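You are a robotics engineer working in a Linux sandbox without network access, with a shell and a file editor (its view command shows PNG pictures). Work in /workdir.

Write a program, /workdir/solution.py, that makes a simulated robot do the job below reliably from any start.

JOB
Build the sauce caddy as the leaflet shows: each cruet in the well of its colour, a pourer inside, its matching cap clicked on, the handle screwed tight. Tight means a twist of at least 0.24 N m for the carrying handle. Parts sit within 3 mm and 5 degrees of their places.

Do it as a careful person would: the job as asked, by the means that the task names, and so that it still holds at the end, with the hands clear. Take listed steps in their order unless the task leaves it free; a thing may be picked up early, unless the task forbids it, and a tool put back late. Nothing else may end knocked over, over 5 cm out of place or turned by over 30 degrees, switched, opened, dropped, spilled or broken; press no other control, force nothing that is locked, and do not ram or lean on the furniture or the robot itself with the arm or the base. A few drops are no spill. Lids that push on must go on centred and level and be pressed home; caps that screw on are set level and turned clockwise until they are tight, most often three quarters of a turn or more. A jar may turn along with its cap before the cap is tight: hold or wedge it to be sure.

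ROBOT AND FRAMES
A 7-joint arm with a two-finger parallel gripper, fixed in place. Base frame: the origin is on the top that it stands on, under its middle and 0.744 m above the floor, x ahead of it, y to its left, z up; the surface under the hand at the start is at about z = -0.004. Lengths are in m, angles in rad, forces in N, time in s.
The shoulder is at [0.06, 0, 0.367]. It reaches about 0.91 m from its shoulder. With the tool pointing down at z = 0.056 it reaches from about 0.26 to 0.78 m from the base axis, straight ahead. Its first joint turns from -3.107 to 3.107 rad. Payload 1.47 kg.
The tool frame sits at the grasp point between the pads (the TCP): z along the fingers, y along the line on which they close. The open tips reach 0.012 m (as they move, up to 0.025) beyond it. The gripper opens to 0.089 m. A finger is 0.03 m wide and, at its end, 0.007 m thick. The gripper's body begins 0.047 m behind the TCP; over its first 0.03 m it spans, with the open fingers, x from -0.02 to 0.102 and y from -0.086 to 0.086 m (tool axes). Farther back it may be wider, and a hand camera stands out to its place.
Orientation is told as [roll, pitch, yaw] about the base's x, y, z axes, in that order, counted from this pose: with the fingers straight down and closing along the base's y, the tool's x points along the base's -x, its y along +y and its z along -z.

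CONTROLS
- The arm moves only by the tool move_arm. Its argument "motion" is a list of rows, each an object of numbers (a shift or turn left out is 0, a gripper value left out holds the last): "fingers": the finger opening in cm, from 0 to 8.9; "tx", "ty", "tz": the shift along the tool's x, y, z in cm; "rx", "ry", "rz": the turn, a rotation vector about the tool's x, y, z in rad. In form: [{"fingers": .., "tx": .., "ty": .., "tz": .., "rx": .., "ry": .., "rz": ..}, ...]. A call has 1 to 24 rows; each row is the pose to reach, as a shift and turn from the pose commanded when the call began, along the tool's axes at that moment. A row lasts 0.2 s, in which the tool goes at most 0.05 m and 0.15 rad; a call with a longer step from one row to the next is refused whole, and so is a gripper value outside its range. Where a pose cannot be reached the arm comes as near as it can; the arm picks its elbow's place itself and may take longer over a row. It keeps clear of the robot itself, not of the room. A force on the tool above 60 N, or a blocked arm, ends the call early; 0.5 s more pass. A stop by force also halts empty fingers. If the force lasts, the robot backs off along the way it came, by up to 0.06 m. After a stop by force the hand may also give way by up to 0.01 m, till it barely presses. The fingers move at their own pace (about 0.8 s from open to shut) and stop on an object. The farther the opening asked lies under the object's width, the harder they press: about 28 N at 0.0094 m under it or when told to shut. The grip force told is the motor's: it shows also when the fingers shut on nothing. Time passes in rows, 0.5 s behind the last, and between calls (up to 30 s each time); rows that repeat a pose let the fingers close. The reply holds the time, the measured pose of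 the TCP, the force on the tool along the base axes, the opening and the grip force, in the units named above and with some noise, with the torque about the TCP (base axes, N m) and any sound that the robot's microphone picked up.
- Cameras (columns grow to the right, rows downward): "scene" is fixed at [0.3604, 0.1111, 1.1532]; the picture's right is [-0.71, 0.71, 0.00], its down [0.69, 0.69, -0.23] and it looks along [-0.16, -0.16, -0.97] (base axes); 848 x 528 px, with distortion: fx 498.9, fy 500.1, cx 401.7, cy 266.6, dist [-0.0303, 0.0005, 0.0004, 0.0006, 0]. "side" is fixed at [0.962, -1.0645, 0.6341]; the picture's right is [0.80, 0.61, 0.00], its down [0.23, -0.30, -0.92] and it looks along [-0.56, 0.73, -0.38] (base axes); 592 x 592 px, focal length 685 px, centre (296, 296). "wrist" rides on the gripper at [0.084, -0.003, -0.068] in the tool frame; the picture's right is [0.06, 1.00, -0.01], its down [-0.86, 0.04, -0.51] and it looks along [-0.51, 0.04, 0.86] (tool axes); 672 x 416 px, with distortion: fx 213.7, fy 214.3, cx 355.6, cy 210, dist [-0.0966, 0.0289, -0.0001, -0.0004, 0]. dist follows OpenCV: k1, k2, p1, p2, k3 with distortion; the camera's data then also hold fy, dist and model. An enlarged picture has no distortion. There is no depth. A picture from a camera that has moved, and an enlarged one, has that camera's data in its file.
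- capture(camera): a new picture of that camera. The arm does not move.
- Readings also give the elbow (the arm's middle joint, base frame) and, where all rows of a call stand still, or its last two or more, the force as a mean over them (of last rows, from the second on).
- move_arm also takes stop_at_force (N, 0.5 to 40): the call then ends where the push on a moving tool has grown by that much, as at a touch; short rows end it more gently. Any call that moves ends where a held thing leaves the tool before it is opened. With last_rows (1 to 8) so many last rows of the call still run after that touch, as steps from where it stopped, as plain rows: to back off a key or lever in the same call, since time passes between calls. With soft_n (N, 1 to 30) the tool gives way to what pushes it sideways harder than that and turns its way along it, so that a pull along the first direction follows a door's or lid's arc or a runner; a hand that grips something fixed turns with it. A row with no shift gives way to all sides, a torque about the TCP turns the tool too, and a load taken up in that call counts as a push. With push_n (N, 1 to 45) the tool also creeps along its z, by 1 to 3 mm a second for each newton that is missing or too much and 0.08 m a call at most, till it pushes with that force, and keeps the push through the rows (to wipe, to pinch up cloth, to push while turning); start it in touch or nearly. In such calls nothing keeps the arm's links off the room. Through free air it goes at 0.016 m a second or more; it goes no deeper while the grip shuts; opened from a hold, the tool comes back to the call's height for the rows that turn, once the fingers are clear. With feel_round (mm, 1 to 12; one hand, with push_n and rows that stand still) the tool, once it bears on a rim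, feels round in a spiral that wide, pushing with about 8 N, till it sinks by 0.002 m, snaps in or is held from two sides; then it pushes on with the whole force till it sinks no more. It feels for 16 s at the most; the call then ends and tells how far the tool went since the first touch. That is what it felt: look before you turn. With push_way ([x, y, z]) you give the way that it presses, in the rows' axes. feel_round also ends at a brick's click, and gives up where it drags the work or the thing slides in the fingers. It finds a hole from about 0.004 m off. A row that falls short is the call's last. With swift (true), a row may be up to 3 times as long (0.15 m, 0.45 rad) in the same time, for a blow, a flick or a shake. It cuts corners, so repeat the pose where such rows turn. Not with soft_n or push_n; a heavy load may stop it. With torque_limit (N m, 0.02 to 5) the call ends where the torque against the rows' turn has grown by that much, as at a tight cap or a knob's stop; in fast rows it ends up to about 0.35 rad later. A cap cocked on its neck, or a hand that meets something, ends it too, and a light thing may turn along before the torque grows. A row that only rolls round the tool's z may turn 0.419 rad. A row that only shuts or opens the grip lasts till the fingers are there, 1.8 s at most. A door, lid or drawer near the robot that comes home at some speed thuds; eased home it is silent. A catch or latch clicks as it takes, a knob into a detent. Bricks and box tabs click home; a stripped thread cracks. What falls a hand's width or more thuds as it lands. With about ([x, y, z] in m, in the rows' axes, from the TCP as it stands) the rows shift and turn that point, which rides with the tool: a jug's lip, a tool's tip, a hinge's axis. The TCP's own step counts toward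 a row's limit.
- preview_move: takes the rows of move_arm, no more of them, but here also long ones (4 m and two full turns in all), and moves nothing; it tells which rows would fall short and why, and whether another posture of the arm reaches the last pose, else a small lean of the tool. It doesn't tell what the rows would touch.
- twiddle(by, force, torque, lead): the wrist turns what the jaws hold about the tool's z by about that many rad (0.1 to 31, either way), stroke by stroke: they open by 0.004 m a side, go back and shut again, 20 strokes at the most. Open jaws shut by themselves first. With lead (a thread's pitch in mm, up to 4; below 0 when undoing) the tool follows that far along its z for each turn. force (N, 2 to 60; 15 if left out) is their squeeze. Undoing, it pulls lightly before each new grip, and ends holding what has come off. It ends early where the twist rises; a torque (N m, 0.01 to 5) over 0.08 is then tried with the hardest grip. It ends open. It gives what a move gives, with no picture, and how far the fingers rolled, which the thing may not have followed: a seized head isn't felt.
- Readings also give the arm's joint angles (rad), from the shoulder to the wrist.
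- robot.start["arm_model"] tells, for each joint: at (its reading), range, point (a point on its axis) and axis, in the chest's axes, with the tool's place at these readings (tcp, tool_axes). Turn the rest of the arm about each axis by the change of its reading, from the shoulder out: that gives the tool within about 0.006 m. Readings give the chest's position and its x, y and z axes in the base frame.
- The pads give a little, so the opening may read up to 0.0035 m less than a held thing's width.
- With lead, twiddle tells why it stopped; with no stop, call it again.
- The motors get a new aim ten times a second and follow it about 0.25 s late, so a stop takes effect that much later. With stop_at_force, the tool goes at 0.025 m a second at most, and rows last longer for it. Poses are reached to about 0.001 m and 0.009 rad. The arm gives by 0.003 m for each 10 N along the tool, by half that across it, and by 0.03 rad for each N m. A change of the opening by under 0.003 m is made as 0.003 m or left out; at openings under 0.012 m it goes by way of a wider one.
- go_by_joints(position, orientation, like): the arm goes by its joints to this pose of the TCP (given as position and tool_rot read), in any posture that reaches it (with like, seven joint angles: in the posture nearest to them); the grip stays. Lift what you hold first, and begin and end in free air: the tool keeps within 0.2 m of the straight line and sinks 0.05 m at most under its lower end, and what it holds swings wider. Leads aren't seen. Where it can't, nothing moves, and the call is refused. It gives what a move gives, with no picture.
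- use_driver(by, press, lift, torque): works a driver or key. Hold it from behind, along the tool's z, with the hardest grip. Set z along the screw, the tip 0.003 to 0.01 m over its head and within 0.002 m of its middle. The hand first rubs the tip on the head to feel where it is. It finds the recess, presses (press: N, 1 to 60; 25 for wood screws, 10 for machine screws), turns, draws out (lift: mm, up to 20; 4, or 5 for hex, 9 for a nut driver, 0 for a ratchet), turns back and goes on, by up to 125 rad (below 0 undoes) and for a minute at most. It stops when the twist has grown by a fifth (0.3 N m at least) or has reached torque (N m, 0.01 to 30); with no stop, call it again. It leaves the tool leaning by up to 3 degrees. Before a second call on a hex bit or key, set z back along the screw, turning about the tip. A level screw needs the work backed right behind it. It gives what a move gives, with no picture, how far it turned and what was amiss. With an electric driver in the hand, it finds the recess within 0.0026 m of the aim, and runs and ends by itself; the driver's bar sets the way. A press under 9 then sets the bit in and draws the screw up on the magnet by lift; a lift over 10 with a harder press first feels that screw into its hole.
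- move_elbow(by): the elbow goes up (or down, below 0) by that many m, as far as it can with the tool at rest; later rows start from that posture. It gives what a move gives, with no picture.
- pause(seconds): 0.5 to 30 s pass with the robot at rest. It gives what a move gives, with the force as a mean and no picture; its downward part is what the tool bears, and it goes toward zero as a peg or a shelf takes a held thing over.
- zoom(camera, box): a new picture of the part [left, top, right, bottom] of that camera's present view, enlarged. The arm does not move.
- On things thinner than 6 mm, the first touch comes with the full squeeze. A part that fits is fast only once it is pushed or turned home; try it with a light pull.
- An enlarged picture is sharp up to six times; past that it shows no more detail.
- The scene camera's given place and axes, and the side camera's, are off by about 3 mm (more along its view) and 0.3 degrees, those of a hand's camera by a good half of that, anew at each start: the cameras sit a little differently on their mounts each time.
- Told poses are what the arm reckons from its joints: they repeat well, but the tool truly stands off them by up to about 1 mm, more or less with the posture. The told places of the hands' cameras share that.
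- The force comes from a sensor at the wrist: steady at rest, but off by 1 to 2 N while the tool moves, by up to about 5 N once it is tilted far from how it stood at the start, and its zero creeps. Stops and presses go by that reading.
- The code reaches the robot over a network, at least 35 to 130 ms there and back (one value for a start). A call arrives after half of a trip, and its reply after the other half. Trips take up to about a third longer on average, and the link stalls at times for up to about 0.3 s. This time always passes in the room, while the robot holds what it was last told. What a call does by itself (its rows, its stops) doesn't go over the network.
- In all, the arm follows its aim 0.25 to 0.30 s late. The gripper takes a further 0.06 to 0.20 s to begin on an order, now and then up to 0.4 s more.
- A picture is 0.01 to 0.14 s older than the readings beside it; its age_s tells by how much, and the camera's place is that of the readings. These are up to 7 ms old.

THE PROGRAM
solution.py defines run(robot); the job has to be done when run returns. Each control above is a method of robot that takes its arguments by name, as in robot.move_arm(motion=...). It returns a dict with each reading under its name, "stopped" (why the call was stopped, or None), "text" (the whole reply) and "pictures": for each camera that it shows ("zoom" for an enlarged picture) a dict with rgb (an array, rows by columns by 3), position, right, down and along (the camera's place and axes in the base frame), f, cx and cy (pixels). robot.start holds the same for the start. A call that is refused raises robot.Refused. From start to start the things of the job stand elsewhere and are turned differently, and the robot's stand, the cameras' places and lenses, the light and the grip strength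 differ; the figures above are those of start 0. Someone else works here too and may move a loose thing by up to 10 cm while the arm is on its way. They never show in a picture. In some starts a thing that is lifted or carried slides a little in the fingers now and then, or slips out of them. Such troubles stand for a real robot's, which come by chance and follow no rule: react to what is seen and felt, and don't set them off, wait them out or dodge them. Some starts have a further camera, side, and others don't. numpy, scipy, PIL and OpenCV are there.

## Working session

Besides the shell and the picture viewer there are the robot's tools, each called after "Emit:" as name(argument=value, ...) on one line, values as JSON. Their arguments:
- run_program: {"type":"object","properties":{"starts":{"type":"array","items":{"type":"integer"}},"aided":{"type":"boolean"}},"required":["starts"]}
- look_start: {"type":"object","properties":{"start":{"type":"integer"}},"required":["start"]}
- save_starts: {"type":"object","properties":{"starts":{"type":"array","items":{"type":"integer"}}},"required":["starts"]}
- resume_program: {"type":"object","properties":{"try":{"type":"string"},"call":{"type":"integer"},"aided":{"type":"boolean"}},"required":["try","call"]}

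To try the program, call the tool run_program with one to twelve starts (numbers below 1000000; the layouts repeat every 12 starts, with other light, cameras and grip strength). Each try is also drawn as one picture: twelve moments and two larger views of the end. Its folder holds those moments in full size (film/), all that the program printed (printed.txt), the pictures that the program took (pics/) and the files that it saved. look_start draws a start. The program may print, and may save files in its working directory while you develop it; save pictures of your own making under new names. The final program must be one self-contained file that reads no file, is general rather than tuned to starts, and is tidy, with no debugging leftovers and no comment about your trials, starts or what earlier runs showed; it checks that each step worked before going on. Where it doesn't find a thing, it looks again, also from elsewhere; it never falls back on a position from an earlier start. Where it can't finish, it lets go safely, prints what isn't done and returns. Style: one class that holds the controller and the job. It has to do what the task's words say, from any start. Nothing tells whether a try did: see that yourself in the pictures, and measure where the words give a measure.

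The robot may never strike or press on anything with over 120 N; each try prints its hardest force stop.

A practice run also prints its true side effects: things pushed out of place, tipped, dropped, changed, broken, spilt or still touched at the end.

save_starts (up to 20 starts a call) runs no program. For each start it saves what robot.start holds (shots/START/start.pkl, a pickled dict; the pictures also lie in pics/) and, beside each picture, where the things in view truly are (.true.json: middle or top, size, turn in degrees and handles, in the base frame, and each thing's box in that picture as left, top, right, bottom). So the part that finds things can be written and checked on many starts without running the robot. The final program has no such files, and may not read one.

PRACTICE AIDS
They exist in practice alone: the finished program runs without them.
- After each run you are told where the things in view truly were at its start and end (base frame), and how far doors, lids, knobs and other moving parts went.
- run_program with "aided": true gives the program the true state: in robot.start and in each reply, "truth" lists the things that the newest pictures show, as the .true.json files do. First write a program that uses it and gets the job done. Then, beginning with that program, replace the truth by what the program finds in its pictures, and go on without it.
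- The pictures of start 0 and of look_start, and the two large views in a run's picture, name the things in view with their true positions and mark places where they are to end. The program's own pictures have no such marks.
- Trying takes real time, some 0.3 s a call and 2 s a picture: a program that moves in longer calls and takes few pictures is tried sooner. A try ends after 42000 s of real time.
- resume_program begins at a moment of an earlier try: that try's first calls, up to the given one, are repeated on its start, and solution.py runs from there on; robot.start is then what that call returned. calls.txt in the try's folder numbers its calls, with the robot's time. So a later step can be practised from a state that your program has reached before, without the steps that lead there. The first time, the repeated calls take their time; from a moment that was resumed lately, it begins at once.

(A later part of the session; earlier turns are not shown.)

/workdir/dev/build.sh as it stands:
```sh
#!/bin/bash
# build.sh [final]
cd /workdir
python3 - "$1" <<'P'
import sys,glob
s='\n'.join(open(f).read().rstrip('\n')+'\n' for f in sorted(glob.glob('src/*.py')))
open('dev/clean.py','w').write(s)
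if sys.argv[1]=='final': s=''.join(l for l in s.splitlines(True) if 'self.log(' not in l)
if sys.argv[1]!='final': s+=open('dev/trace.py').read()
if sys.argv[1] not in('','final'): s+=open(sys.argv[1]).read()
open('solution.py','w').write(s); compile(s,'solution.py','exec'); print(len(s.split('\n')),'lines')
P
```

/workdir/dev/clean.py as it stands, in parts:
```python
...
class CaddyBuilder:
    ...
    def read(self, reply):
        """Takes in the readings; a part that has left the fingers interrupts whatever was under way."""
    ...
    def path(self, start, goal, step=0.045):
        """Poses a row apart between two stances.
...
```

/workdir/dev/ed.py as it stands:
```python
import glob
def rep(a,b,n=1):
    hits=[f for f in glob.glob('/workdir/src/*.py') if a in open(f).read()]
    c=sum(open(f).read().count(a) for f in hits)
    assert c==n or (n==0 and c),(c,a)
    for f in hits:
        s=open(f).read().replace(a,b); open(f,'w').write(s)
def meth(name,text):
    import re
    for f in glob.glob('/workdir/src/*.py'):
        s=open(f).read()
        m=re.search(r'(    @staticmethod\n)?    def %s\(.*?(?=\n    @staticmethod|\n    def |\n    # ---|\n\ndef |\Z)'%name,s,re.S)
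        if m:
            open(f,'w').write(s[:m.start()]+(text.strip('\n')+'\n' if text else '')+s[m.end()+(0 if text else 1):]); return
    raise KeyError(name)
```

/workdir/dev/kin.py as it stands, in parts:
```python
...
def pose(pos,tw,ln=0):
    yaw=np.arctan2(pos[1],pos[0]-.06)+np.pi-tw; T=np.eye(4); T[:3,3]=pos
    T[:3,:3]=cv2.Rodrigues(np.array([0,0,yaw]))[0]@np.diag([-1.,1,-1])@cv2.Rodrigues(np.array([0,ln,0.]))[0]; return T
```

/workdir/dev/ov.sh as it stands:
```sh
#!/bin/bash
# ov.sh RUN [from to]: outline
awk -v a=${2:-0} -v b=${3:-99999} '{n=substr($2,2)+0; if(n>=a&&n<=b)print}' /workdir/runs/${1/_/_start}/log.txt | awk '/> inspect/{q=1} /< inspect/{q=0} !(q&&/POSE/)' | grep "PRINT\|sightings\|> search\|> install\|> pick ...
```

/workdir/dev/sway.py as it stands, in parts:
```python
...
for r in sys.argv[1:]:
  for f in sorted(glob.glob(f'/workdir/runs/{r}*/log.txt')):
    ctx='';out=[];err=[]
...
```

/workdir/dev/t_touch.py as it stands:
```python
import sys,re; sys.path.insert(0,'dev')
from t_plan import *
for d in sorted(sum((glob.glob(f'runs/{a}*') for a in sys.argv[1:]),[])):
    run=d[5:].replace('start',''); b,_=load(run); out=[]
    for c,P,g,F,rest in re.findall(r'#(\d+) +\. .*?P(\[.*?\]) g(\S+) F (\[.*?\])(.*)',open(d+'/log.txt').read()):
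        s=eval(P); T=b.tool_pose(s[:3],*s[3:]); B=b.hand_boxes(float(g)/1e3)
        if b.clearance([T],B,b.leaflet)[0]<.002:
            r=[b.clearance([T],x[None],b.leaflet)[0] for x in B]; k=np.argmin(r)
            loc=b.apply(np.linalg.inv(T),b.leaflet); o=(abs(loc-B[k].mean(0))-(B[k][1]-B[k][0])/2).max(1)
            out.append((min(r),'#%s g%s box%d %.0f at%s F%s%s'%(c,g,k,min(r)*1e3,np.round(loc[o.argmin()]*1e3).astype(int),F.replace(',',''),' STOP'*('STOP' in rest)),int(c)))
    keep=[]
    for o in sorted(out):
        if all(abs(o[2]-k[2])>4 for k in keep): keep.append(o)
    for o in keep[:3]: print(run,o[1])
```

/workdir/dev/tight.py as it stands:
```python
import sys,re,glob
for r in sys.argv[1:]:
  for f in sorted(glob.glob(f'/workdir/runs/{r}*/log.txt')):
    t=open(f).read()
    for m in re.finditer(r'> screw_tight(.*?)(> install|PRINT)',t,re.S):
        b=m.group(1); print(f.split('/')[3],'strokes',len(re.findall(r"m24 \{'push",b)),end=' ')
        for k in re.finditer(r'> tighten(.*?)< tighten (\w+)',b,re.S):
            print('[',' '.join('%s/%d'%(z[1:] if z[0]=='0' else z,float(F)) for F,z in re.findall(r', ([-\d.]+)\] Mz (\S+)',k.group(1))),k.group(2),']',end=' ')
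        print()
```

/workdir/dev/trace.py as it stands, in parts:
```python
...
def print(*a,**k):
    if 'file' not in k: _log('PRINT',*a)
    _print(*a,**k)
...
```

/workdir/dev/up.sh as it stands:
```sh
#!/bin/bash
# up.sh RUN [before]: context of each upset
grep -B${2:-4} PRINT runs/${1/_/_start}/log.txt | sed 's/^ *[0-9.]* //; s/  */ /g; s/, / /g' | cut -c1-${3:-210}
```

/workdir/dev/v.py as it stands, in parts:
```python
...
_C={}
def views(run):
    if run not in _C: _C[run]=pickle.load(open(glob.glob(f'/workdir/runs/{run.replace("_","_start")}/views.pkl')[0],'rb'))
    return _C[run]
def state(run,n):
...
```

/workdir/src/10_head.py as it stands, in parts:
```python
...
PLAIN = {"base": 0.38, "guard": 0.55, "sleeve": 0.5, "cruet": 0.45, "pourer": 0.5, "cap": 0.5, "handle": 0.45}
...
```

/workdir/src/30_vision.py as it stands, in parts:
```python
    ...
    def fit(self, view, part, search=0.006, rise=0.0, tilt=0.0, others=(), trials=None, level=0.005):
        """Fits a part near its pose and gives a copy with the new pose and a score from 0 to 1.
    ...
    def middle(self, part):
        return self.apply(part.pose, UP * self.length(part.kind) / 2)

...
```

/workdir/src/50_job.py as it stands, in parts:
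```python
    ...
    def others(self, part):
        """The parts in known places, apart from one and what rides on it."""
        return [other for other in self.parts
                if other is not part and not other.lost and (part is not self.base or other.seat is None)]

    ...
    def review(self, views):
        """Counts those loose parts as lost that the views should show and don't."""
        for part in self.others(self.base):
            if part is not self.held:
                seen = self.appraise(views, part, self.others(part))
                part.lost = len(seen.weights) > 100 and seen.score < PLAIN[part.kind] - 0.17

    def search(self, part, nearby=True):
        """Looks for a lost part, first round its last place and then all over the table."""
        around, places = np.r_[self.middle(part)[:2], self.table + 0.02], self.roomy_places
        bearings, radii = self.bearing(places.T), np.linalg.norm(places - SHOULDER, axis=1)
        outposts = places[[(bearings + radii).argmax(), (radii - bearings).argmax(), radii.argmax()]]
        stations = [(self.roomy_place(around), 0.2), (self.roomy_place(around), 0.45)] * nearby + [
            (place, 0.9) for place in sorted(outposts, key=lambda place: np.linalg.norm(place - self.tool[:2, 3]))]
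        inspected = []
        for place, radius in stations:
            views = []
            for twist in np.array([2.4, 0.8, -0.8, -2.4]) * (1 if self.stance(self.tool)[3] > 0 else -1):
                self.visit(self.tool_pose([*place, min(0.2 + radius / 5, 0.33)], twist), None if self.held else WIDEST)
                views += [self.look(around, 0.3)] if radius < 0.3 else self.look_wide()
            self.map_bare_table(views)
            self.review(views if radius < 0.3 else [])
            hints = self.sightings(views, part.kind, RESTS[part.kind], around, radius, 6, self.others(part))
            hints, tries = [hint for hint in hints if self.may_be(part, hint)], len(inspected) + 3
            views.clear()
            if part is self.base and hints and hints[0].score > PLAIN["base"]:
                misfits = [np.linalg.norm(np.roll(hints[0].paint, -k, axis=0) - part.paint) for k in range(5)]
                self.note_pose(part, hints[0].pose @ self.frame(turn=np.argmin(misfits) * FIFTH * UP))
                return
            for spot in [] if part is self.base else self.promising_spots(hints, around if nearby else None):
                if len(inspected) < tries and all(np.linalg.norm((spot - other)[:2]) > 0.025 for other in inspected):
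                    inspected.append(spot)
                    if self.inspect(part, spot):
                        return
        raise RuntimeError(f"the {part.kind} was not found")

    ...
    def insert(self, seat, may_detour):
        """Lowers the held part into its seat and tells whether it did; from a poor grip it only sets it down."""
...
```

Emit:
run_program(starts=[180,181,182,183,184,185,186,187,188,191])

```text
start 180: the program ran to its end; ended at 1150 s after 740 calls; force stops 0; side effects: none; picture: runs/026_start180/film.png
truly, at the start (base frame, m): round caddy base middle [0.284, 0.102, 0.036], turned -37.0 degrees; steel sleeve middle [0.2, -0.094, 0.01], turned 53.0 degrees; five-ring guard middle [0.554, -0.08, 0.005], turned -34.0 degrees; white cruet middle [0.433, 0.156, 0.037], turned -173.0 degrees; pourer middle [0.457, -0.282, 0.012], turned 0.0 degrees; black cruet middle [0.194, 0.233, 0.037], turned 27.0 degrees; pourer middle [0.339, -0.179, 0.012], turned 40.0 degrees; yellow cruet middle [0.366, -0.124, 0.037], turned -26.0 degrees; pourer middle [0.144, 0.356, 0.012], turned -15.0 degrees; red cruet middle [0.186, 0.404, 0.037], turned 67.0 degrees; pourer middle [0.238, 0.312, 0.012], turned -26.0 degrees; green cruet middle [0.077, 0.302, 0.037], turned 16.0 degrees; pourer middle [0.207, -0.292, 0.012], turned 141.0 degrees; carrying handle middle [0.407, -0.05, 0.014], turned 32.0 degrees; white cruet cap middle [0.416, -0.19, 0.014], turned -23.0 degrees; black cruet cap middle [0.077, 0.4, 0.014], turned -94.0 degrees
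truly, at the end (base frame, m): round caddy base middle [0.284, 0.102, 0.036], turned -37.0 degrees; steel sleeve middle [0.284, 0.102, 0.03], turned 2.0 degrees; five-ring guard middle [0.29, 0.1, 0.052], turned -109.0 degrees; white cruet middle [0.321, 0.152, 0.057], turned 66.0 degrees; pourer middle [0.322, 0.152, 0.103], turned -1.0 degrees; black cruet middle [0.25, 0.153, 0.057], turned 40.0 degrees; pourer middle [0.283, 0.038, 0.103], turned -66.0 degrees; yellow cruet middle [0.225, 0.085, 0.057], turned -110.0 degrees; pourer middle [0.224, 0.085, 0.103], turned 27.0 degrees; red cruet middle [0.283, 0.038, 0.057], turned -162.0 degrees; pourer middle [0.344, 0.08, 0.103], turned 145.0 degrees; green cruet middle [0.344, 0.08, 0.057], turned -38.0 degrees; pourer middle [0.25, 0.153, 0.103], turned -176.0 degrees; carrying handle middle [0.284, 0.102, 0.11], turned 5.0 degrees; white cruet cap middle [0.321, 0.152, 0.107], turned 18.0 degrees; black cruet cap middle [0.25, 0.153, 0.107], turned 38.0 degrees
Trying again: the cruet slipped out of the fingers.
The caddy is built.

start 181: the program ran to its end; ended at 1220 s after 791 calls; force stops 0; side effects: none; picture: runs/026_start181/film.png
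truly, at the start (base frame, m): round caddy base middle [0.363, 0.091, 0.032], turned -50.0 degrees; steel sleeve middle [0.495, -0.138, 0.007], turned -134.0 degrees; five-ring guard middle [0.621, -0.059, 0.001], turned -60.0 degrees; white cruet middle [0.321, 0.263, 0.034], turned 177.0 degrees; pourer middle [0.56, 0.109, 0.008], turned -112.0 degrees; black cruet middle [0.245, 0.322, 0.034], turned -141.0 degrees; pourer middle [0.389, -0.217, 0.008], turned 71.0 degrees; yellow cruet middle [0.041, 0.329, 0.034], turned -116.0 degrees; pourer middle [0.162, 0.48, 0.008], turned 76.0 degrees; red cruet middle [0.248, -0.118, 0.034], turned 139.0 degrees; pourer middle [0.128, 0.388, 0.008], turned 47.0 degrees; green cruet middle [0.234, 0.189, 0.034], turned -74.0 degrees; pourer middle [0.385, 0.261, 0.008], turned -135.0 degrees; carrying handle middle [0.523, -0.346, 0.01], turned 122.0 degrees; white cruet cap middle [0.456, 0.208, 0.01], turned 5.0 degrees; black cruet cap middle [0.32, -0.1, 0.01], turned -34.0 degrees
truly, at the end (base frame, m): round caddy base middle [0.363, 0.091, 0.032], turned -50.0 degrees; steel sleeve middle [0.363, 0.092, 0.026], turned -132.0 degrees; five-ring guard middle [0.358, 0.091, 0.049], turned 93.0 degrees; white cruet middle [0.412, 0.132, 0.053], turned -55.0 degrees; pourer middle [0.347, 0.029, 0.099], turned -117.0 degrees; black cruet middle [0.341, 0.15, 0.053], turned -138.0 degrees; pourer middle [0.299, 0.088, 0.099], turned -83.0 degrees; yellow cruet middle [0.3, 0.088, 0.053], turned -59.0 degrees; pourer middle [0.412, 0.132, 0.099], turned 120.0 degrees; red cruet middle [0.347, 0.029, 0.053], turned 15.0 degrees; pourer middle [0.341, 0.15, 0.099], turned 88.0 degrees; green cruet middle [0.417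, 0.057, 0.053], turned -121.0 degrees; pourer middle [0.417, 0.057, 0.099], turned 39.0 degrees; carrying handle middle [0.363, 0.091, 0.106], turned -150.0 degrees; white cruet cap middle [0.412, 0.132, 0.103], turned 76.0 degrees; black cruet cap middle [0.341, 0.15, 0.103], turned 91.0 degrees
Trying again: the cruet is not where it was.
Trying again: the cruet slipped out of the fingers.
Trying again: the handle slipped out of the fingers.
The caddy is built.

start 182: the program ran to its end; ended at 1010 s after 683 calls; force stops 0; side effects: none; picture: runs/026_start182/film.png
truly, at the start (base frame, m): round caddy base middle [0.311, -0.114, 0.036], turned -99.0 degrees; steel sleeve middle [0.435, -0.227, 0.012], turned -29.0 degrees; five-ring guard middle [0.472, -0.394, 0.007], turned -62.0 degrees; white cruet middle [0.328, 0.039, 0.037], turned -116.0 degrees; pourer middle [0.135, -0.48, 0.013], turned -58.0 degrees; black cruet middle [0.398, 0.235, 0.037], turned 7.0 degrees; pourer middle [0.349, 0.101, 0.013], turned -21.0 degrees; yellow cruet middle [0.425, 0.03, 0.037], turned 143.0 degrees; pourer middle [0.236, -0.453, 0.013], turned 144.0 degrees; red cruet middle [0.417, 0.094, 0.037], turned -34.0 degrees; pourer middle [0.195, -0.26, 0.013], turned -170.0 degrees; green cruet middle [0.227, 0.01, 0.037], turned -36.0 degrees; pourer middle [0.25, 0.196, 0.013], turned 74.0 degrees; carrying handle middle [0.25, -0.396, 0.015], turned -30.0 degrees; white cruet cap middle [0.008, -0.341, 0.015], turned -89.0 degrees; black cruet cap middle [0.111, -0.247, 0.015], turned 134.0 degrees
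truly, at the end (base frame, m): round caddy base middle [0.311, -0.114, 0.036], turned -99.0 degrees; steel sleeve middle [0.311, -0.114, 0.03], turned -15.0 degrees; five-ring guard middle [0.312, -0.119, 0.05], turned -171.0 degrees; white cruet middle [0.367, -0.123, 0.054], turned 69.0 degrees; pourer middle [0.367, -0.123, 0.096], turned -82.0 degrees; black cruet middle [0.337, -0.062, 0.054], turned 121.0 degrees; yellow cruet middle [0.27, -0.074, 0.054], turned 178.0 degrees; pourer middle [0.337, -0.062, 0.096], turned -162.0 degrees; red cruet middle [0.26, -0.141, 0.054], turned -165.0 degrees; pourer middle [0.32, -0.172, 0.096], turned 150.0 degrees; green cruet middle [0.32, -0.171, 0.054], turned -115.0 degrees; carrying handle middle [0.311, -0.114, 0.103], turned 91.0 degrees; white cruet cap middle [0.367, -0.123, 0.1], turned -106.0 degrees; black cruet cap middle [0.337, -0.062, 0.1], turned -173.0 degrees; yellow cruet cap middle [0.27, -0.074, 0.1], turned -8.0 degrees; red cruet cap middle [0.26, -0.141, 0.1], turned -18.0 degrees
The caddy is built.

start 183: the program ran to its end; ended at 1013 s after 702 calls; force stops 0; side effects: none; picture: runs/026_start183/film.png
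truly, at the start (base frame, m): round caddy base middle [0.279, -0.288, 0.039], turned -84.0 degrees; steel sleeve middle [0.37, -0.455, 0.013], turned 180.0 degrees; five-ring guard middle [0.325, -0.575, 0.008], turned -18.0 degrees; white cruet middle [0.277, 0.015, 0.04], turned -112.0 degrees; pourer middle [0.097, -0.485, 0.015], turned -22.0 degrees; black cruet middle [0.223, -0.105, 0.04], turned -93.0 degrees; pourer middle [0.149, -0.682, 0.015], turned 55.0 degrees; yellow cruet middle [0.397, -0.189, 0.04], turned -25.0 degrees; pourer middle [0.144, -0.377, 0.015], turned -78.0 degrees; red cruet middle [0.153, -0.166, 0.04], turned 153.0 degrees; pourer middle [0.299, -0.069, 0.015], turned -109.0 degrees; green cruet middle [0.443, -0.07, 0.04], turned 15.0 degrees; pourer middle [0.116, -0.255, 0.015], turned 156.0 degrees; carrying handle middle [0.405, -0.358, 0.016], turned -114.0 degrees; white cruet cap middle [0.297, 0.123, 0.017], turned 179.0 degrees; black cruet cap middle [0.141, -0.564, 0.017], turned 141.0 degrees
truly, at the end (base frame, m): round caddy base middle [0.279, -0.288, 0.039], turned -84.0 degrees; steel sleeve middle [0.279, -0.288, 0.032], turned -91.0 degrees; five-ring guard middle [0.282, -0.293, 0.055], turned -157.0 degrees; white cruet middle [0.341, -0.282, 0.059], turned -83.0 degrees; pourer middle [0.292, -0.226, 0.105], turned 27.0 degrees; black cruet middle [0.292, -0.226, 0.059], turned -9.0 degrees; pourer middle [0.341, -0.283, 0.105], turned 0.0 degrees; yellow cruet middle [0.226, -0.257, 0.059], turned 83.0 degrees; pourer middle [0.305, -0.344, 0.105], turned -40.0 degrees; red cruet middle [0.233, -0.33, 0.059], turned 74.0 degrees; pourer middle [0.225, -0.257, 0.105], turned 73.0 degrees; green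 cruet middle [0.306, -0.344, 0.059], turned -166.0 degrees; pourer middle [0.233, -0.331, 0.105], turned 113.0 degrees; carrying handle middle [0.279, -0.288, 0.111], turned 77.0 degrees; white cruet cap middle [0.341, -0.282, 0.109], turned 89.0 degrees; black cruet cap middle [0.292, -0.226, 0.109], turned -173.0 degrees
The caddy is built.

start 184: the program ran to its end; ended at 1054 s after 749 calls; force stops 0; side effects: none; picture: runs/026_start184/film.png
truly, at the start (base frame, m): round caddy base middle [0.303, -0.292, 0.03], turned -99.0 degrees; steel sleeve middle [0.089, -0.513, 0.005], turned -5.0 degrees; five-ring guard middle [0.397, -0.59, 0.0], turned 6.0 degrees; white cruet middle [0.251, -0.433, 0.031], turned 65.0 degrees; pourer middle [0.207, -0.558, 0.006], turned -147.0 degrees; black cruet middle [0.275, -0.018, 0.031], turned 98.0 degrees; pourer middle [0.155, -0.204, 0.006], turned 141.0 degrees; yellow cruet middle [0.339, 0.081, 0.031], turned -119.0 degrees; pourer middle [0.413, 0.067, 0.006], turned -86.0 degrees; red cruet middle [0.35, -0.13, 0.031], turned 174.0 degrees; pourer middle [0.371, -0.475, 0.006], turned -15.0 degrees; green cruet middle [0.184, -0.056, 0.031], turned -116.0 degrees; pourer middle [0.144, -0.452, 0.006], turned 26.0 degrees; carrying handle middle [-0.028, -0.569, 0.008], turned 156.0 degrees; white cruet cap middle [0.108, -0.366, 0.008], turned -113.0 degrees; black cruet cap middle [0.423, -0.064, 0.008], turned -51.0 degrees
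truly, at the end (base frame, m): round caddy base middle [0.303, -0.292, 0.03], turned -99.0 degrees; steel sleeve middle [0.303, -0.292, 0.023], turned -84.0 degrees; five-ring guard middle [0.299, -0.288, 0.045], turned 45.0 degrees; white cruet middle [0.362, -0.303, 0.049], turned 80.0 degrees; pourer middle [0.331, -0.239, 0.093], turned -21.0 degrees; black cruet middle [0.331, -0.238, 0.049], turned 147.0 degrees; pourer middle [0.311, -0.351, 0.093], turned 174.0 degrees; yellow cruet middle [0.261, -0.249, 0.049], turned 63.0 degrees; pourer middle [0.362, -0.303, 0.093], turned -22.0 degrees; red cruet middle [0.25, -0.32, 0.049], turned -50.0 degrees; pourer middle [0.25, -0.32, 0.093], turned -97.0 degrees; green cruet middle [0.312, -0.351, 0.049], turned -146.0 degrees; pourer middle [0.261, -0.249, 0.093], turned -85.0 degrees; carrying handle middle [0.303, -0.292, 0.1], turned 56.0 degrees; white cruet cap middle [0.362, -0.303, 0.098], turned -177.0 degrees; black cruet cap middle [0.331, -0.238, 0.098], turned -116.0 degrees
Trying again: the sleeve is not where it was.
The caddy is built.

start 185: the program ran to its end; ended at 1469 s after 924 calls; force stops 0; side effects: none; picture: runs/026_start185/film.png
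truly, at the start (base frame, m): round caddy base middle [0.29, -0.291, 0.027], turned -87.0 degrees; steel sleeve middle [0.153, -0.375, 0.004], turned 67.0 degrees; five-ring guard middle [0.321, -0.539, -0.001], turned -124.0 degrees; white cruet middle [0.155, -0.292, 0.028], turned -148.0 degrees; pourer middle [0.186, -0.508, 0.005], turned -75.0 degrees; black cruet middle [0.363, 0.145, 0.028], turned 145.0 degrees; pourer middle [0.375, 0.006, 0.005], turned 158.0 degrees; yellow cruet middle [0.426, -0.031, 0.028], turned -126.0 degrees; pourer middle [0.526, 0.124, 0.005], turned -167.0 degrees; red cruet middle [0.378, -0.147, 0.028], turned -89.0 degrees; pourer middle [0.044, -0.472, 0.005], turned 178.0 degrees; green cruet middle [0.516, -0.015, 0.028], turned 5.0 degrees; pourer middle [0.124, -0.514, 0.005], turned -95.0 degrees; carrying handle middle [0.248, -0.417, 0.006], turned 178.0 degrees; white cruet cap middle [0.054, -0.163, 0.007], turned 28.0 degrees; black cruet cap middle [0.427, -0.31, 0.007], turned 23.0 degrees
truly, at the end (base frame, m): round caddy base middle [0.29, -0.291, 0.027], turned -87.0 degrees; steel sleeve middle [0.29, -0.291, 0.021], turned 76.0 degrees; five-ring guard middle [0.292, -0.296, 0.041], turned -161.0 degrees; white cruet middle [0.345, -0.289, 0.045], turned 77.0 degrees; pourer middle [0.31, -0.342, 0.086], turned -111.0 degrees; black cruet middle [0.305, -0.236, 0.045], turned -88.0 degrees; pourer middle [0.305, -0.236, 0.086], turned -117.0 degrees; yellow cruet middle [0.245, -0.261, 0.045], turned -130.0 degrees; pourer middle [0.345, -0.289, 0.086], turned 120.0 degrees; red cruet middle [0.247, -0.326, 0.045], turned 38.0 degrees; pourer middle [0.245, -0.261, 0.086], turned 17.0 degrees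; green cruet middle [0.31, -0.342, 0.045], turned -176.0 degrees; pourer middle [0.247, -0.326, 0.086], turned 83.0 degrees; carrying handle middle [0.29, -0.291, 0.092], turned -68.0 degrees; white cruet cap middle [0.345, -0.289, 0.089], turned -28.0 degrees; black cruet cap middle [0.305, -0.236, 0.089], turned 2.0 degrees
Trying again: the cruet is not where it was.
The caddy is built.

start 186: the program ran to its end; ended at 1074 s after 697 calls; force stops 0; side effects: none; picture: runs/026_start186/film.png
truly, at the start (base frame, m): round caddy base middle [0.305, -0.252, 0.03], turned -104.0 degrees; steel sleeve middle [0.39, -0.388, 0.006], turned -179.0 degrees; five-ring guard middle [0.391, -0.528, 0.001], turned 27.0 degrees; white cruet middle [0.32, -0.074, 0.032], turned -45.0 degrees; pourer middle [0.138, -0.23, 0.007], turned -56.0 degrees; black cruet middle [0.404, 0.182, 0.032], turned 98.0 degrees; pourer middle [0.459, -0.279, 0.007], turned -100.0 degrees; yellow cruet middle [0.321, -0.005, 0.032], turned 96.0 degrees; pourer middle [0.234, 0.126, 0.007], turned 84.0 degrees; red cruet middle [0.426, -0.192, 0.032], turned -161.0 degrees; pourer middle [0.086, -0.466, 0.007], turned 122.0 degrees; green cruet middle [0.391, 0.009, 0.032], turned -80.0 degrees; pourer middle [0.328, -0.389, 0.007], turned 110.0 degrees; carrying handle middle [0.039, -0.583, 0.009], turned 105.0 degrees; white cruet cap middle [0.454, -0.021, 0.009], turned 98.0 degrees; black cruet cap middle [0.433, -0.406, 0.009], turned -65.0 degrees
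truly, at the end (base frame, m): round caddy base middle [0.307, -0.253, 0.03], turned -104.0 degrees; steel sleeve middle [0.307, -0.253, 0.024], turned -131.0 degrees; five-ring guard middle [0.304, -0.248, 0.046], turned 39.0 degrees; white cruet middle [0.366, -0.267, 0.05], turned 152.0 degrees; pourer middle [0.269, -0.208, 0.094], turned 125.0 degrees; black cruet middle [0.339, -0.203, 0.05], turned 45.0 degrees; pourer middle [0.252, -0.276, 0.094], turned -103.0 degrees; yellow cruet middle [0.269, -0.208, 0.05], turned -41.0 degrees; pourer middle [0.366, -0.267, 0.094], turned 107.0 degrees; red cruet middle [0.253, -0.276, 0.05], turned -180.0 degrees; pourer middle [0.339, -0.203, 0.094], turned -129.0 degrees; green cruet middle [0.31, -0.313, 0.05], turned -168.0 degrees; pourer middle [0.31, -0.312, 0.094], turned 121.0 degrees; carrying handle middle [0.307, -0.253, 0.1], turned -18.0 degrees; white cruet cap middle [0.366, -0.267, 0.098], turned -61.0 degrees; black cruet cap middle [0.339, -0.203, 0.098], turned -62.0 degrees
Trying again: the fingers missed the handle.
Trying again: the handle is not where it was.
The caddy is built.

start 187: the program ran to its end; ended at 1109 s after 753 calls; force stops 0; side effects: none; picture: runs/026_start187/film.png
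truly, at the start (base frame, m): round caddy base middle [0.296, -0.285, 0.034], turned -104.0 degrees; steel sleeve middle [0.419, -0.133, 0.01], turned 139.0 degrees; five-ring guard middle [0.39, -0.565, 0.005], turned -89.0 degrees; white cruet middle [0.423, -0.351, 0.035], turned 112.0 degrees; pourer middle [0.21, -0.488, 0.011], turned -75.0 degrees; black cruet middle [0.102, -0.235, 0.035], turned -6.0 degrees; pourer middle [0.168, -0.305, 0.011], turned -140.0 degrees; yellow cruet middle [0.367, 0.143, 0.035], turned -112.0 degrees; pourer middle [0.252, -0.165, 0.011], turned -12.0 degrees; red cruet middle [0.4, 0.017, 0.035], turned -118.0 degrees; pourer middle [0.277, -0.111, 0.011], turned -25.0 degrees; green cruet middle [0.203, -0.037, 0.035], turned -51.0 degrees; pourer middle [0.13, -0.484, 0.011], turned -57.0 degrees; carrying handle middle [0.052, -0.433, 0.013], turned 172.0 degrees; white cruet cap middle [0.134, -0.587, 0.013], turned 4.0 degrees; black cruet cap middle [0.255, -0.529, 0.013], turned 105.0 degrees
truly, at the end (base frame, m): round caddy base middle [0.296, -0.286, 0.034], turned -104.0 degrees; steel sleeve middle [0.296, -0.286, 0.028], turned -134.0 degrees; five-ring guard middle [0.299, -0.282, 0.049], turned -33.0 degrees; white cruet middle [0.353, -0.3, 0.053], turned 145.0 degrees; pourer middle [0.328, -0.236, 0.096], turned 43.0 degrees; black cruet middle [0.328, -0.236, 0.053], turned 103.0 degrees; pourer middle [0.241, -0.308, 0.096], turned -135.0 degrees; yellow cruet middle [0.26, -0.241, 0.053], turned 36.0 degrees; pourer middle [0.3, -0.345, 0.096], turned -172.0 degrees; red cruet middle [0.241, -0.307, 0.053], turned 127.0 degrees; pourer middle [0.26, -0.241, 0.096], turned 174.0 degrees; green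 cruet middle [0.3, -0.344, 0.053], turned -108.0 degrees; pourer middle [0.354, -0.301, 0.096], turned -31.0 degrees; carrying handle middle [0.296, -0.286, 0.102], turned 29.0 degrees; white cruet cap middle [0.353, -0.3, 0.1], turned 32.0 degrees; black cruet cap middle [0.328, -0.236, 0.1], turned 61.0 degrees
Trying again: the guard slipped out of the fingers.
The caddy is built.

start 188: the program ran to its end; ended at 1183 s after 743 calls; force stops 0; side effects: none; picture: runs/026_start188/film.png
truly, at the start (base frame, m): round caddy base middle [0.261, -0.309, 0.025], turned 111.0 degrees; steel sleeve middle [0.502, -0.052, 0.002], turned 81.0 degrees; five-ring guard middle [0.376, -0.554, -0.002], turned -99.0 degrees; white cruet middle [0.404, -0.115, 0.026], turned -167.0 degrees; pourer middle [0.045, -0.588, 0.004], turned 43.0 degrees; black cruet middle [0.347, -0.117, 0.026], turned 119.0 degrees; pourer middle [0.234, -0.599, 0.004], turned -43.0 degrees; yellow cruet middle [0.242, -0.064, 0.026], turned -107.0 degrees; pourer middle [0.27, 0.015, 0.004], turned 81.0 degrees; red cruet middle [0.082, -0.2, 0.026], turned 26.0 degrees; pourer middle [0.376, 0.033, 0.004], turned 33.0 degrees; green cruet middle [0.342, -0.03, 0.026], turned -49.0 degrees; pourer middle [0.096, -0.262, 0.004], turned -128.0 degrees; carrying handle middle [0.017, -0.485, 0.005], turned -42.0 degrees; white cruet cap middle [0.076, -0.383, 0.006], turned -147.0 degrees; black cruet cap middle [0.116, -0.641, 0.006], turned -7.0 degrees
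truly, at the end (base frame, m): round caddy base middle [0.261, -0.309, 0.025], turned 110.0 degrees; steel sleeve middle [0.261, -0.308, 0.019], turned -64.0 degrees; five-ring guard middle [0.262, -0.314, 0.039], turned -177.0 degrees; white cruet middle [0.21, -0.329, 0.043], turned -84.0 degrees; pourer middle [0.263, -0.362, 0.083], turned -52.0 degrees; black cruet middle [0.264, -0.362, 0.043], turned 173.0 degrees; pourer middle [0.292, -0.264, 0.083], turned -149.0 degrees; yellow cruet middle [0.314, -0.324, 0.043], turned -165.0 degrees; pourer middle [0.314, -0.324, 0.083], turned 37.0 degrees; red cruet middle [0.292, -0.264, 0.043], turned 139.0 degrees; green cruet middle [0.228, -0.266, 0.043], turned -110.0 degrees; pourer middle [0.228, -0.266, 0.083], turned -104.0 degrees; carrying handle middle [0.261, -0.309, 0.089], turned 14.0 degrees; white cruet cap middle [0.21, -0.329, 0.087], turned 166.0 degrees; black cruet cap middle [0.264, -0.362, 0.087], turned 131.0 degrees; yellow cruet cap middle [0.314, -0.324, 0.087], turned -127.0 degrees
Trying again: the cruet is not where it was.
Trying again: the pourer slipped out of the fingers.
The caddy is built.

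start 191: the program ran to its end; ended at 1028 s after 673 calls; force stops 0; side effects: none; picture: runs/026_start191/film.png
truly, at the start (base frame, m): round caddy base middle [0.422, 0.032, 0.026], turned -60.0 degrees; steel sleeve middle [0.463, -0.155, 0.004], turned -23.0 degrees; five-ring guard middle [0.634, -0.071, -0.001], turned -43.0 degrees; white cruet middle [0.368, 0.213, 0.027], turned -11.0 degrees; pourer middle [0.404, -0.152, 0.005], turned 106.0 degrees; black cruet middle [0.095, 0.273, 0.027], turned 61.0 degrees; pourer middle [0.429, -0.285, 0.005], turned 12.0 degrees; yellow cruet middle [0.203, 0.04, 0.027], turned -118.0 degrees; pourer middle [0.626, -0.267, 0.005], turned -47.0 degrees; red cruet middle [0.258, -0.093, 0.027], turned -46.0 degrees; pourer middle [0.227, 0.287, 0.005], turned -65.0 degrees; green cruet middle [0.274, 0.172, 0.027], turned -74.0 degrees; pourer middle [0.251, 0.226, 0.005], turned 23.0 degrees; carrying handle middle [0.372, -0.373, 0.007], turned -30.0 degrees; white cruet cap middle [0.539, -0.205, 0.007], turned -77.0 degrees; black cruet cap middle [0.31, -0.276, 0.007], turned -9.0 degrees
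truly, at the end (base frame, m): round caddy base middle [0.422, 0.031, 0.026], turned -61.0 degrees; steel sleeve middle [0.421, 0.031, 0.02], turned -7.0 degrees; five-ring guard middle [0.421, 0.036, 0.04], turned 11.0 degrees; white cruet middle [0.469, 0.057, 0.044], turned 115.0 degrees; pourer middle [0.462, -0.005, 0.083], turned 126.0 degrees; black cruet middle [0.412, 0.084, 0.044], turned 77.0 degrees; pourer middle [0.369, 0.038, 0.083], turned 1.0 degrees; yellow cruet middle [0.369, 0.038, 0.044], turned 19.0 degrees; pourer middle [0.469, 0.057, 0.083], turned -31.0 degrees; red cruet middle [0.4, -0.018, 0.044], turned -162.0 degrees; pourer middle [0.411, 0.084, 0.083], turned -145.0 degrees; green cruet middle [0.462, -0.005, 0.044], turned 159.0 degrees; pourer middle [0.4, -0.018, 0.083], turned -19.0 degrees; carrying handle middle [0.422, 0.031, 0.089], turned 2.0 degrees; white cruet cap middle [0.469, 0.057, 0.087], turned 167.0 degrees; black cruet cap middle [0.412, 0.084, 0.087], turned -76.0 degrees
The caddy is built.
```

```bash
cd /workdir; cp solution.py dev/solution_026.py; dev/up.sh 026_186 9 170 | head -22; echo; dev/ov.sh 026_185 0 420 130 | grep -v "POSE\|> pick" | head -48
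```

```text
#243 . m3 P[0.16 -0.423 0.138 0.443 -0.007] g51.6 F [0.1 0.8 -0.2] Mz -0.01 q -1.2 0.2 -0.1 2.4 0.1 0.5 0.4 ; 
#244 . m9 P[0.037 -0.567 0.127 -0.234 0.454] g51.6 F [0.1 0.4 0.0] Mz -0.04 q -1.8 0.5 0.2 2.2 0.3 -0.0 -0.6 ; 
#245 . m1 P[0.039 -0.568 0.113 -0.233 0.454] g51.6 F [0.2 0.8 -0.1] Mz -0.04 q -1.8 0.5 0.3 2.2 0.3 -0.0 -0.6 ; 
#246 confirm view71 handle 0.71 shown 1.00 d [-3.0 -2.3 0.1] yaw 0.051
#247 . m2 {'stop_at_force': 6} P[0.04 -0.582 0.083 -0.281 0.44] g51.6 F [0.7 0.6 -0.3] Mz -0.07 q -1.8 0.7 0.3 2.1 0.3 -0.0 -0.6 ; 
#248 confirm view72 handle 0.75 shown 1.00 d [-0.0 -0.3 0.1] yaw 0.002
#249 . m7 {'stop_at_force': 6} P[0.048 -0.612 0.023 -0.275 0.44] g51.6 F [0.0 0.2 -0.1] Mz -0.02 q -1.8 0.9 0.2 1.9 0.3 -0.1 -0.6 ; 
#250 . m1 P[0.048 -0.612 0.023 -0.274 0.441] g23.7 F [-0.3 0.3 -0.2] Mz 0.00 q -1.8 0.9 0.2 1.9 0.3 -0.1 -0.6 ; 
#251 . m1 P[0.048 -0.612 0.023 -0.274 0.441] g48.3 F [-0.1 0.3 0.1] Mz -0.01 q -1.8 0.9 0.2 1.9 0.3 -0.1 -0.6 ; 
#251 PRINT Trying again: the fingers missed the handle.
--
#255 POSE P[0.049 -0.617 0.02 2.873 -0.1] cost 20.5399 33.7048
#256 . m2 P[0.048 -0.612 0.126 -0.274 0.44] g48.3 F [0.2 0.2 -0.3] Mz -0.02 q -1.8 0.6 0.2 2.0 0.3 0.1 -0.6 ; 
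#257 . m12 P[0.117 -0.512 0.126 0.663 0.0] g51.6 F [-0.2 0.1 -0.1] Mz -0.01 q -1.2 0.5 -0.3 2.1 0.2 0.6 0.5 ; 
#258 . m11 P[0.117 -0.512 0.126 1.93 -0.004] g51.6 F [0.0 0.2 -0.4] Mz 0.00 q -1.0 0.5 -0.5 2.0 0.4 0.7 1.7 ; 
#259 . go_by_joints P[0.117 -0.512 0.126 1.93 0.0] g51.6 F [0.0 0.6 -0.6] Mz 0.00 q -1.2 0.5 -0.2 2.1 0.2 0.6 1.8 ; 
#260 . m11 P[0.047 -0.607 0.127 2.867 -0.098] g51.6 F [0.3 0.6 -0.2] Mz -0.02 q -1.3 0.7 -0.4 1.7 0.4 0.7 2.6 ; 
#261 . go_by_joints P[0.047 -0.608 0.127 2.868 -0.099] g51.6 F [-0.1 0.7 0.0] Mz -0.01 q -1.4 0.7 -0.2 1.7 0.3 0.7 2.7 ; 
#262 . m1 P[0.046 -0.606 0.119 2.867 -0.099] g51.6 F [-0.6 0.5 -0.2] Mz 0.00 q -1.4 0.7 -0.2 1.7 0.3 0.6 2.7 ; 
#263 confirm view73 handle 0.12 shown 1.00 d [-13.3 -6.8 -0.1] yaw 0.445
#263 PRINT Trying again: the handle is not where it was.
--

#56 sightings sleeve 0.83/271[153 -371] 0.45/100[519 125] 0.45/237[132 -515] 0.40/301[420 -38] 0.39/208[194 -507] 0.38/351[126 -30
#56 sightings cruet 0.71/537[425 -31] 0.71/524[154 -295] 0.68/321[514 -12] 0.66/621[381 -148] 0.64/612[372 -144] 0.62/161[356 143]
#56 sightings guard 0.70/1113[320 -527] 0.51/4336[287 -292] 0.46/4320[295 -281] 0.39/4407[291 -306] 0.34/1931[244 -479]
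#56 sightings handle 0.51/588[251 -416]t87y0
#56 sightings pourer 0.66/411[372 6] 0.64/408[46 -472] 0.54/170[520 127] 0.49/326[128 -510] 0.44/332[192 -509] 0.42/172[531 13] 0.
#56 sightings cap 0.88/256[278 -76] 0.84/378[400 -352] 0.84/368[407 -356] 0.80/307[363 -412] 0.79/260[427 -305] 0.69/364[359 -405]
#78 sightings pourer 0.85/858[124 -514] 0.40/891[127 -514]t127y-18 0.39/884[121 -517]t128y-125 0.38/889[124 -513]t128y80 0.38/885[
#78 < inspect True
#97 sightings pourer 0.82/896[186 -508] 0.39/872[181 -511]t128y-143 0.39/855[185 -507]t128y118 0.37/887[186 -506]t128y68 0.30/1033
#97 < inspect True
#97 > install sleeve None
#119 > install cruet green
#149 > install cruet red
#174 > install cruet yellow
#181 PRINT Trying again: the cruet is not where it was.
#182 > search cruet/yellow@[425.6 -31.2 -10.9]
#193 sightings cruet 0.67/493[376 -48]
#205 sightings cruet 0.67/967[375 -46]
#205 < inspect True
#205 > search cap/yellow@[278.0 -76.2 -10.1]
#216 sightings cap 0.80/292[285 -77] 0.53/444[286 -77]t180y-20
#244 sightings cap 0.80/815[285 -76] 0.59/1343[286 -76]t180y84
#244 < inspect True
#244 > search cap/white@[46.4 -162.0 -10.1]
#258 sightings cap 0.81/296[49 -164] 0.59/428[49 -165]t180y-80 0.36/401[48 -164]t90y83 0.35/408[48 -163]t89y120
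#284 sightings cap 0.83/814[53 -162] 0.59/1338[54 -163]t180y74
#284 < inspect True
#284 > search pourer/None@[123.8 -514.0 -10.1]
#294 sightings pourer 0.71/276[44 -476] 0.70/352[125 -515] 0.67/348[187 -506] 0.45/304[120 -514]t128y177 0.43/296[122 -519]t127y-1
#316 sightings pourer 0.81/898[124 -513] 0.40/870[125 -512]t127y95 0.38/887[123 -512]t128y116 0.37/908[121 -518]t127y-124 0.36/896
#316 < inspect True
#316 > search pourer/None@[185.7 -507.8 -10.1]
#328 sightings pourer 0.68/206[43 -478] 0.67/350[186 -508] 0.67/289[124 -516] 0.41/308[318 -531] 0.41/312[185 -507]t128y160 0.38/3
#349 sightings pourer 0.82/932[186 -508] 0.44/864[187 -503]t127y73 0.44/875[183 -504]t127y130 0.38/908[183 -510]t127y-142 0.30/109
#349 < inspect True
#377 > install cruet black
#411 > install cruet white
```

```bash
cd /workdir; dev/ov.sh 026_186 238 330 130 | grep -v "^#[0-9]* POSE None" | head -20;  dev/st.sh 026 | grep -v "seat tilt\|seat dz\|SHORT"; python3 dev/tight.py 026 | awk '{printf "%s %s %s| ",$3,$(NF-2),$(NF-1)}'; python3 dev/t_touch.py 026 | cut -c1-200 | head
```

```text
#240 POSE P[0.047 -0.61 0.023 -0.218 0.45] cost 20.6225 31.9731
#251 PRINT Trying again: the fingers missed the handle.
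#252 > pick handle/None@[28.7 -538.4 6.6] ax[0.25 -0.97 0.04] P[0.0 0.0 0.062 0.0 3.142]
#255 POSE P[0.049 -0.617 0.02 2.873 -0.1] cost 20.5399 33.7048
#263 PRINT Trying again: the handle is not where it was.
#264 > search handle/None@[28.7 -538.4 6.6] ax[0.25 -0.97 0.04]
#273 sightings handle 0.65/712[28 -519]t87y-51 0.35/741[9 -503]t87y131
#289 sightings handle 0.71/1174[28 -519]t87y-51
#289 < inspect True
#289 > pick handle/None@[-1.0 -483.1 6.3] ax[0.62 -0.78 0.04] P[0.0 0.0 0.062 0.0 3.142]
#290 POSE P[0.053 -0.551 0.023 -0.688 -0.35] cost 7.385 7.385
#303 POSE P[0.295 -0.258 0.14 -1.386 1.175] cost 4.8054 4.8054
FELT cap 1 med 1.62 min 1.62 026_184#734 max 1.62 026_184#734
confirm base 443 med 0.59 min 0.23 026_180:157
confirm cap 100 med 0.84 min 0.63 026_183:131
confirm cruet 107 med 0.73 min 0.57 026_183:51
confirm guard 22 med 0.92 min 0.89 026_180:75
confirm handle 30 med 0.66 min 0.29 026_183:80
confirm pourer 102 med 0.88 min 0.67 026_183:110
confirm sleeve 21 med 0.89 min 0.81 026_185:30
cost  463 med 1.59 max 41.69 026_183#238
elbow y (wall)  3179 med -0.01 max 0.14 026_185#905
seat score cap 50 med 0.78 min 0.58 026_183#660
seat score cruet 50 med 0.79 min 0.62 026_183#184
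seat score guard 10 med 0.87 min 0.83 026_180#286
seat score handle 20 med 0.66 min 0.55 026_183#396
seat score pourer 50 med 0.86 min 0.63 026_183#530
seat score sleeve 10 med 0.85 min 0.68 026_183#80
snapF  50 med 16.50 min -1.40 026_191#553 max 35.00 026_184#630
15 .41/11 True| 14 .41/9 True| 14 .44/11 True| 14 .44/9 True| 18 .43/9 True| 15 .39/13 True| 15 .40/10 True| 15 .45/9 True| 14 .42/11 True| 19 .44/10 True| 
```

```bash
cd /workdir; cat > /tmp/e.py <<'E'
import sys; sys.path.insert(0,'dev')
from ed import *
meth('review','''    def review(self, views, around):
        """Counts those loose parts round a place as lost that the views should show and don't."""
        for part in self.others(self.base):
            if part is not self.held and np.linalg.norm(self.middle(part) - around) < 0.25:
                fits = [self.fit(view, part, 0.01, others=self.others(part)) for view in views]
                part.lost = max((fit.score for fit in fits if fit.shown > 0.6), default=1) < PLAIN[part.kind] - 0.1
''')
rep('self.review(views if radius < 0.3 else [])','self.review(views if radius < 0.3 else [], around)')
E
python3 /tmp/e.py; dev/build.sh; cat > dev/t_review.py <<'E'
import sys,re; sys.path.insert(0,'dev')
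from v import *
import v as V
for f in sorted(sum((glob.glob(f'runs/{r}*/log.txt') for r in sys.argv[1:]),[])):
    run=f.split('/')[1].replace('start',''); t=open(f).read()
    for c,kind,pos in re.findall(r'#(\d+) +> search (\w+)/\w+@(\[.*?\])',t):
        c=int(c); pos=np.array(eval(pos))/1e3
        if c<75: continue
        ns=[n for n,d in enumerate(views(run)) if d['call']>c][:4]
        b,_=state(run,ns[0]); vs=[state(run,n)[1] for n in ns]
        for p in b.parts: p.lost=p.kind==kind and np.linalg.norm(p.pose[:3,3]-pos)<.001
        out=[]
        for p in b.others(b.base):
            if p is not b.held and np.linalg.norm(b.middle(p)-pos)<.25:
                F=[b.fit(v,p,.01,others=b.others(p)) for v in vs]; s=max((x.score for x in F if x.shown>.6),default=1)-PLAIN[p.kind]
                if s<.03: out.append('%s%s %.2f'%(p.kind,np.round(p.pose[:2,3],2),s))
        if out: print(run,c,kind,*out,flush=True)
    V._C.clear()
E
python3 dev/t_review.py 023 024 025 026
```

```text
1664 lines
023_152 100 base cap[ 0.33 -0.19] -0.39 cap[ 0.22 -0.52] -0.44
023_155 81 sleeve handle[ 0.41 -0.39] -0.04
024_163 189 cruet pourer[ 0.13 -0.48] -0.06
024_165 499 base cap[0.21 0.23] -0.12
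```

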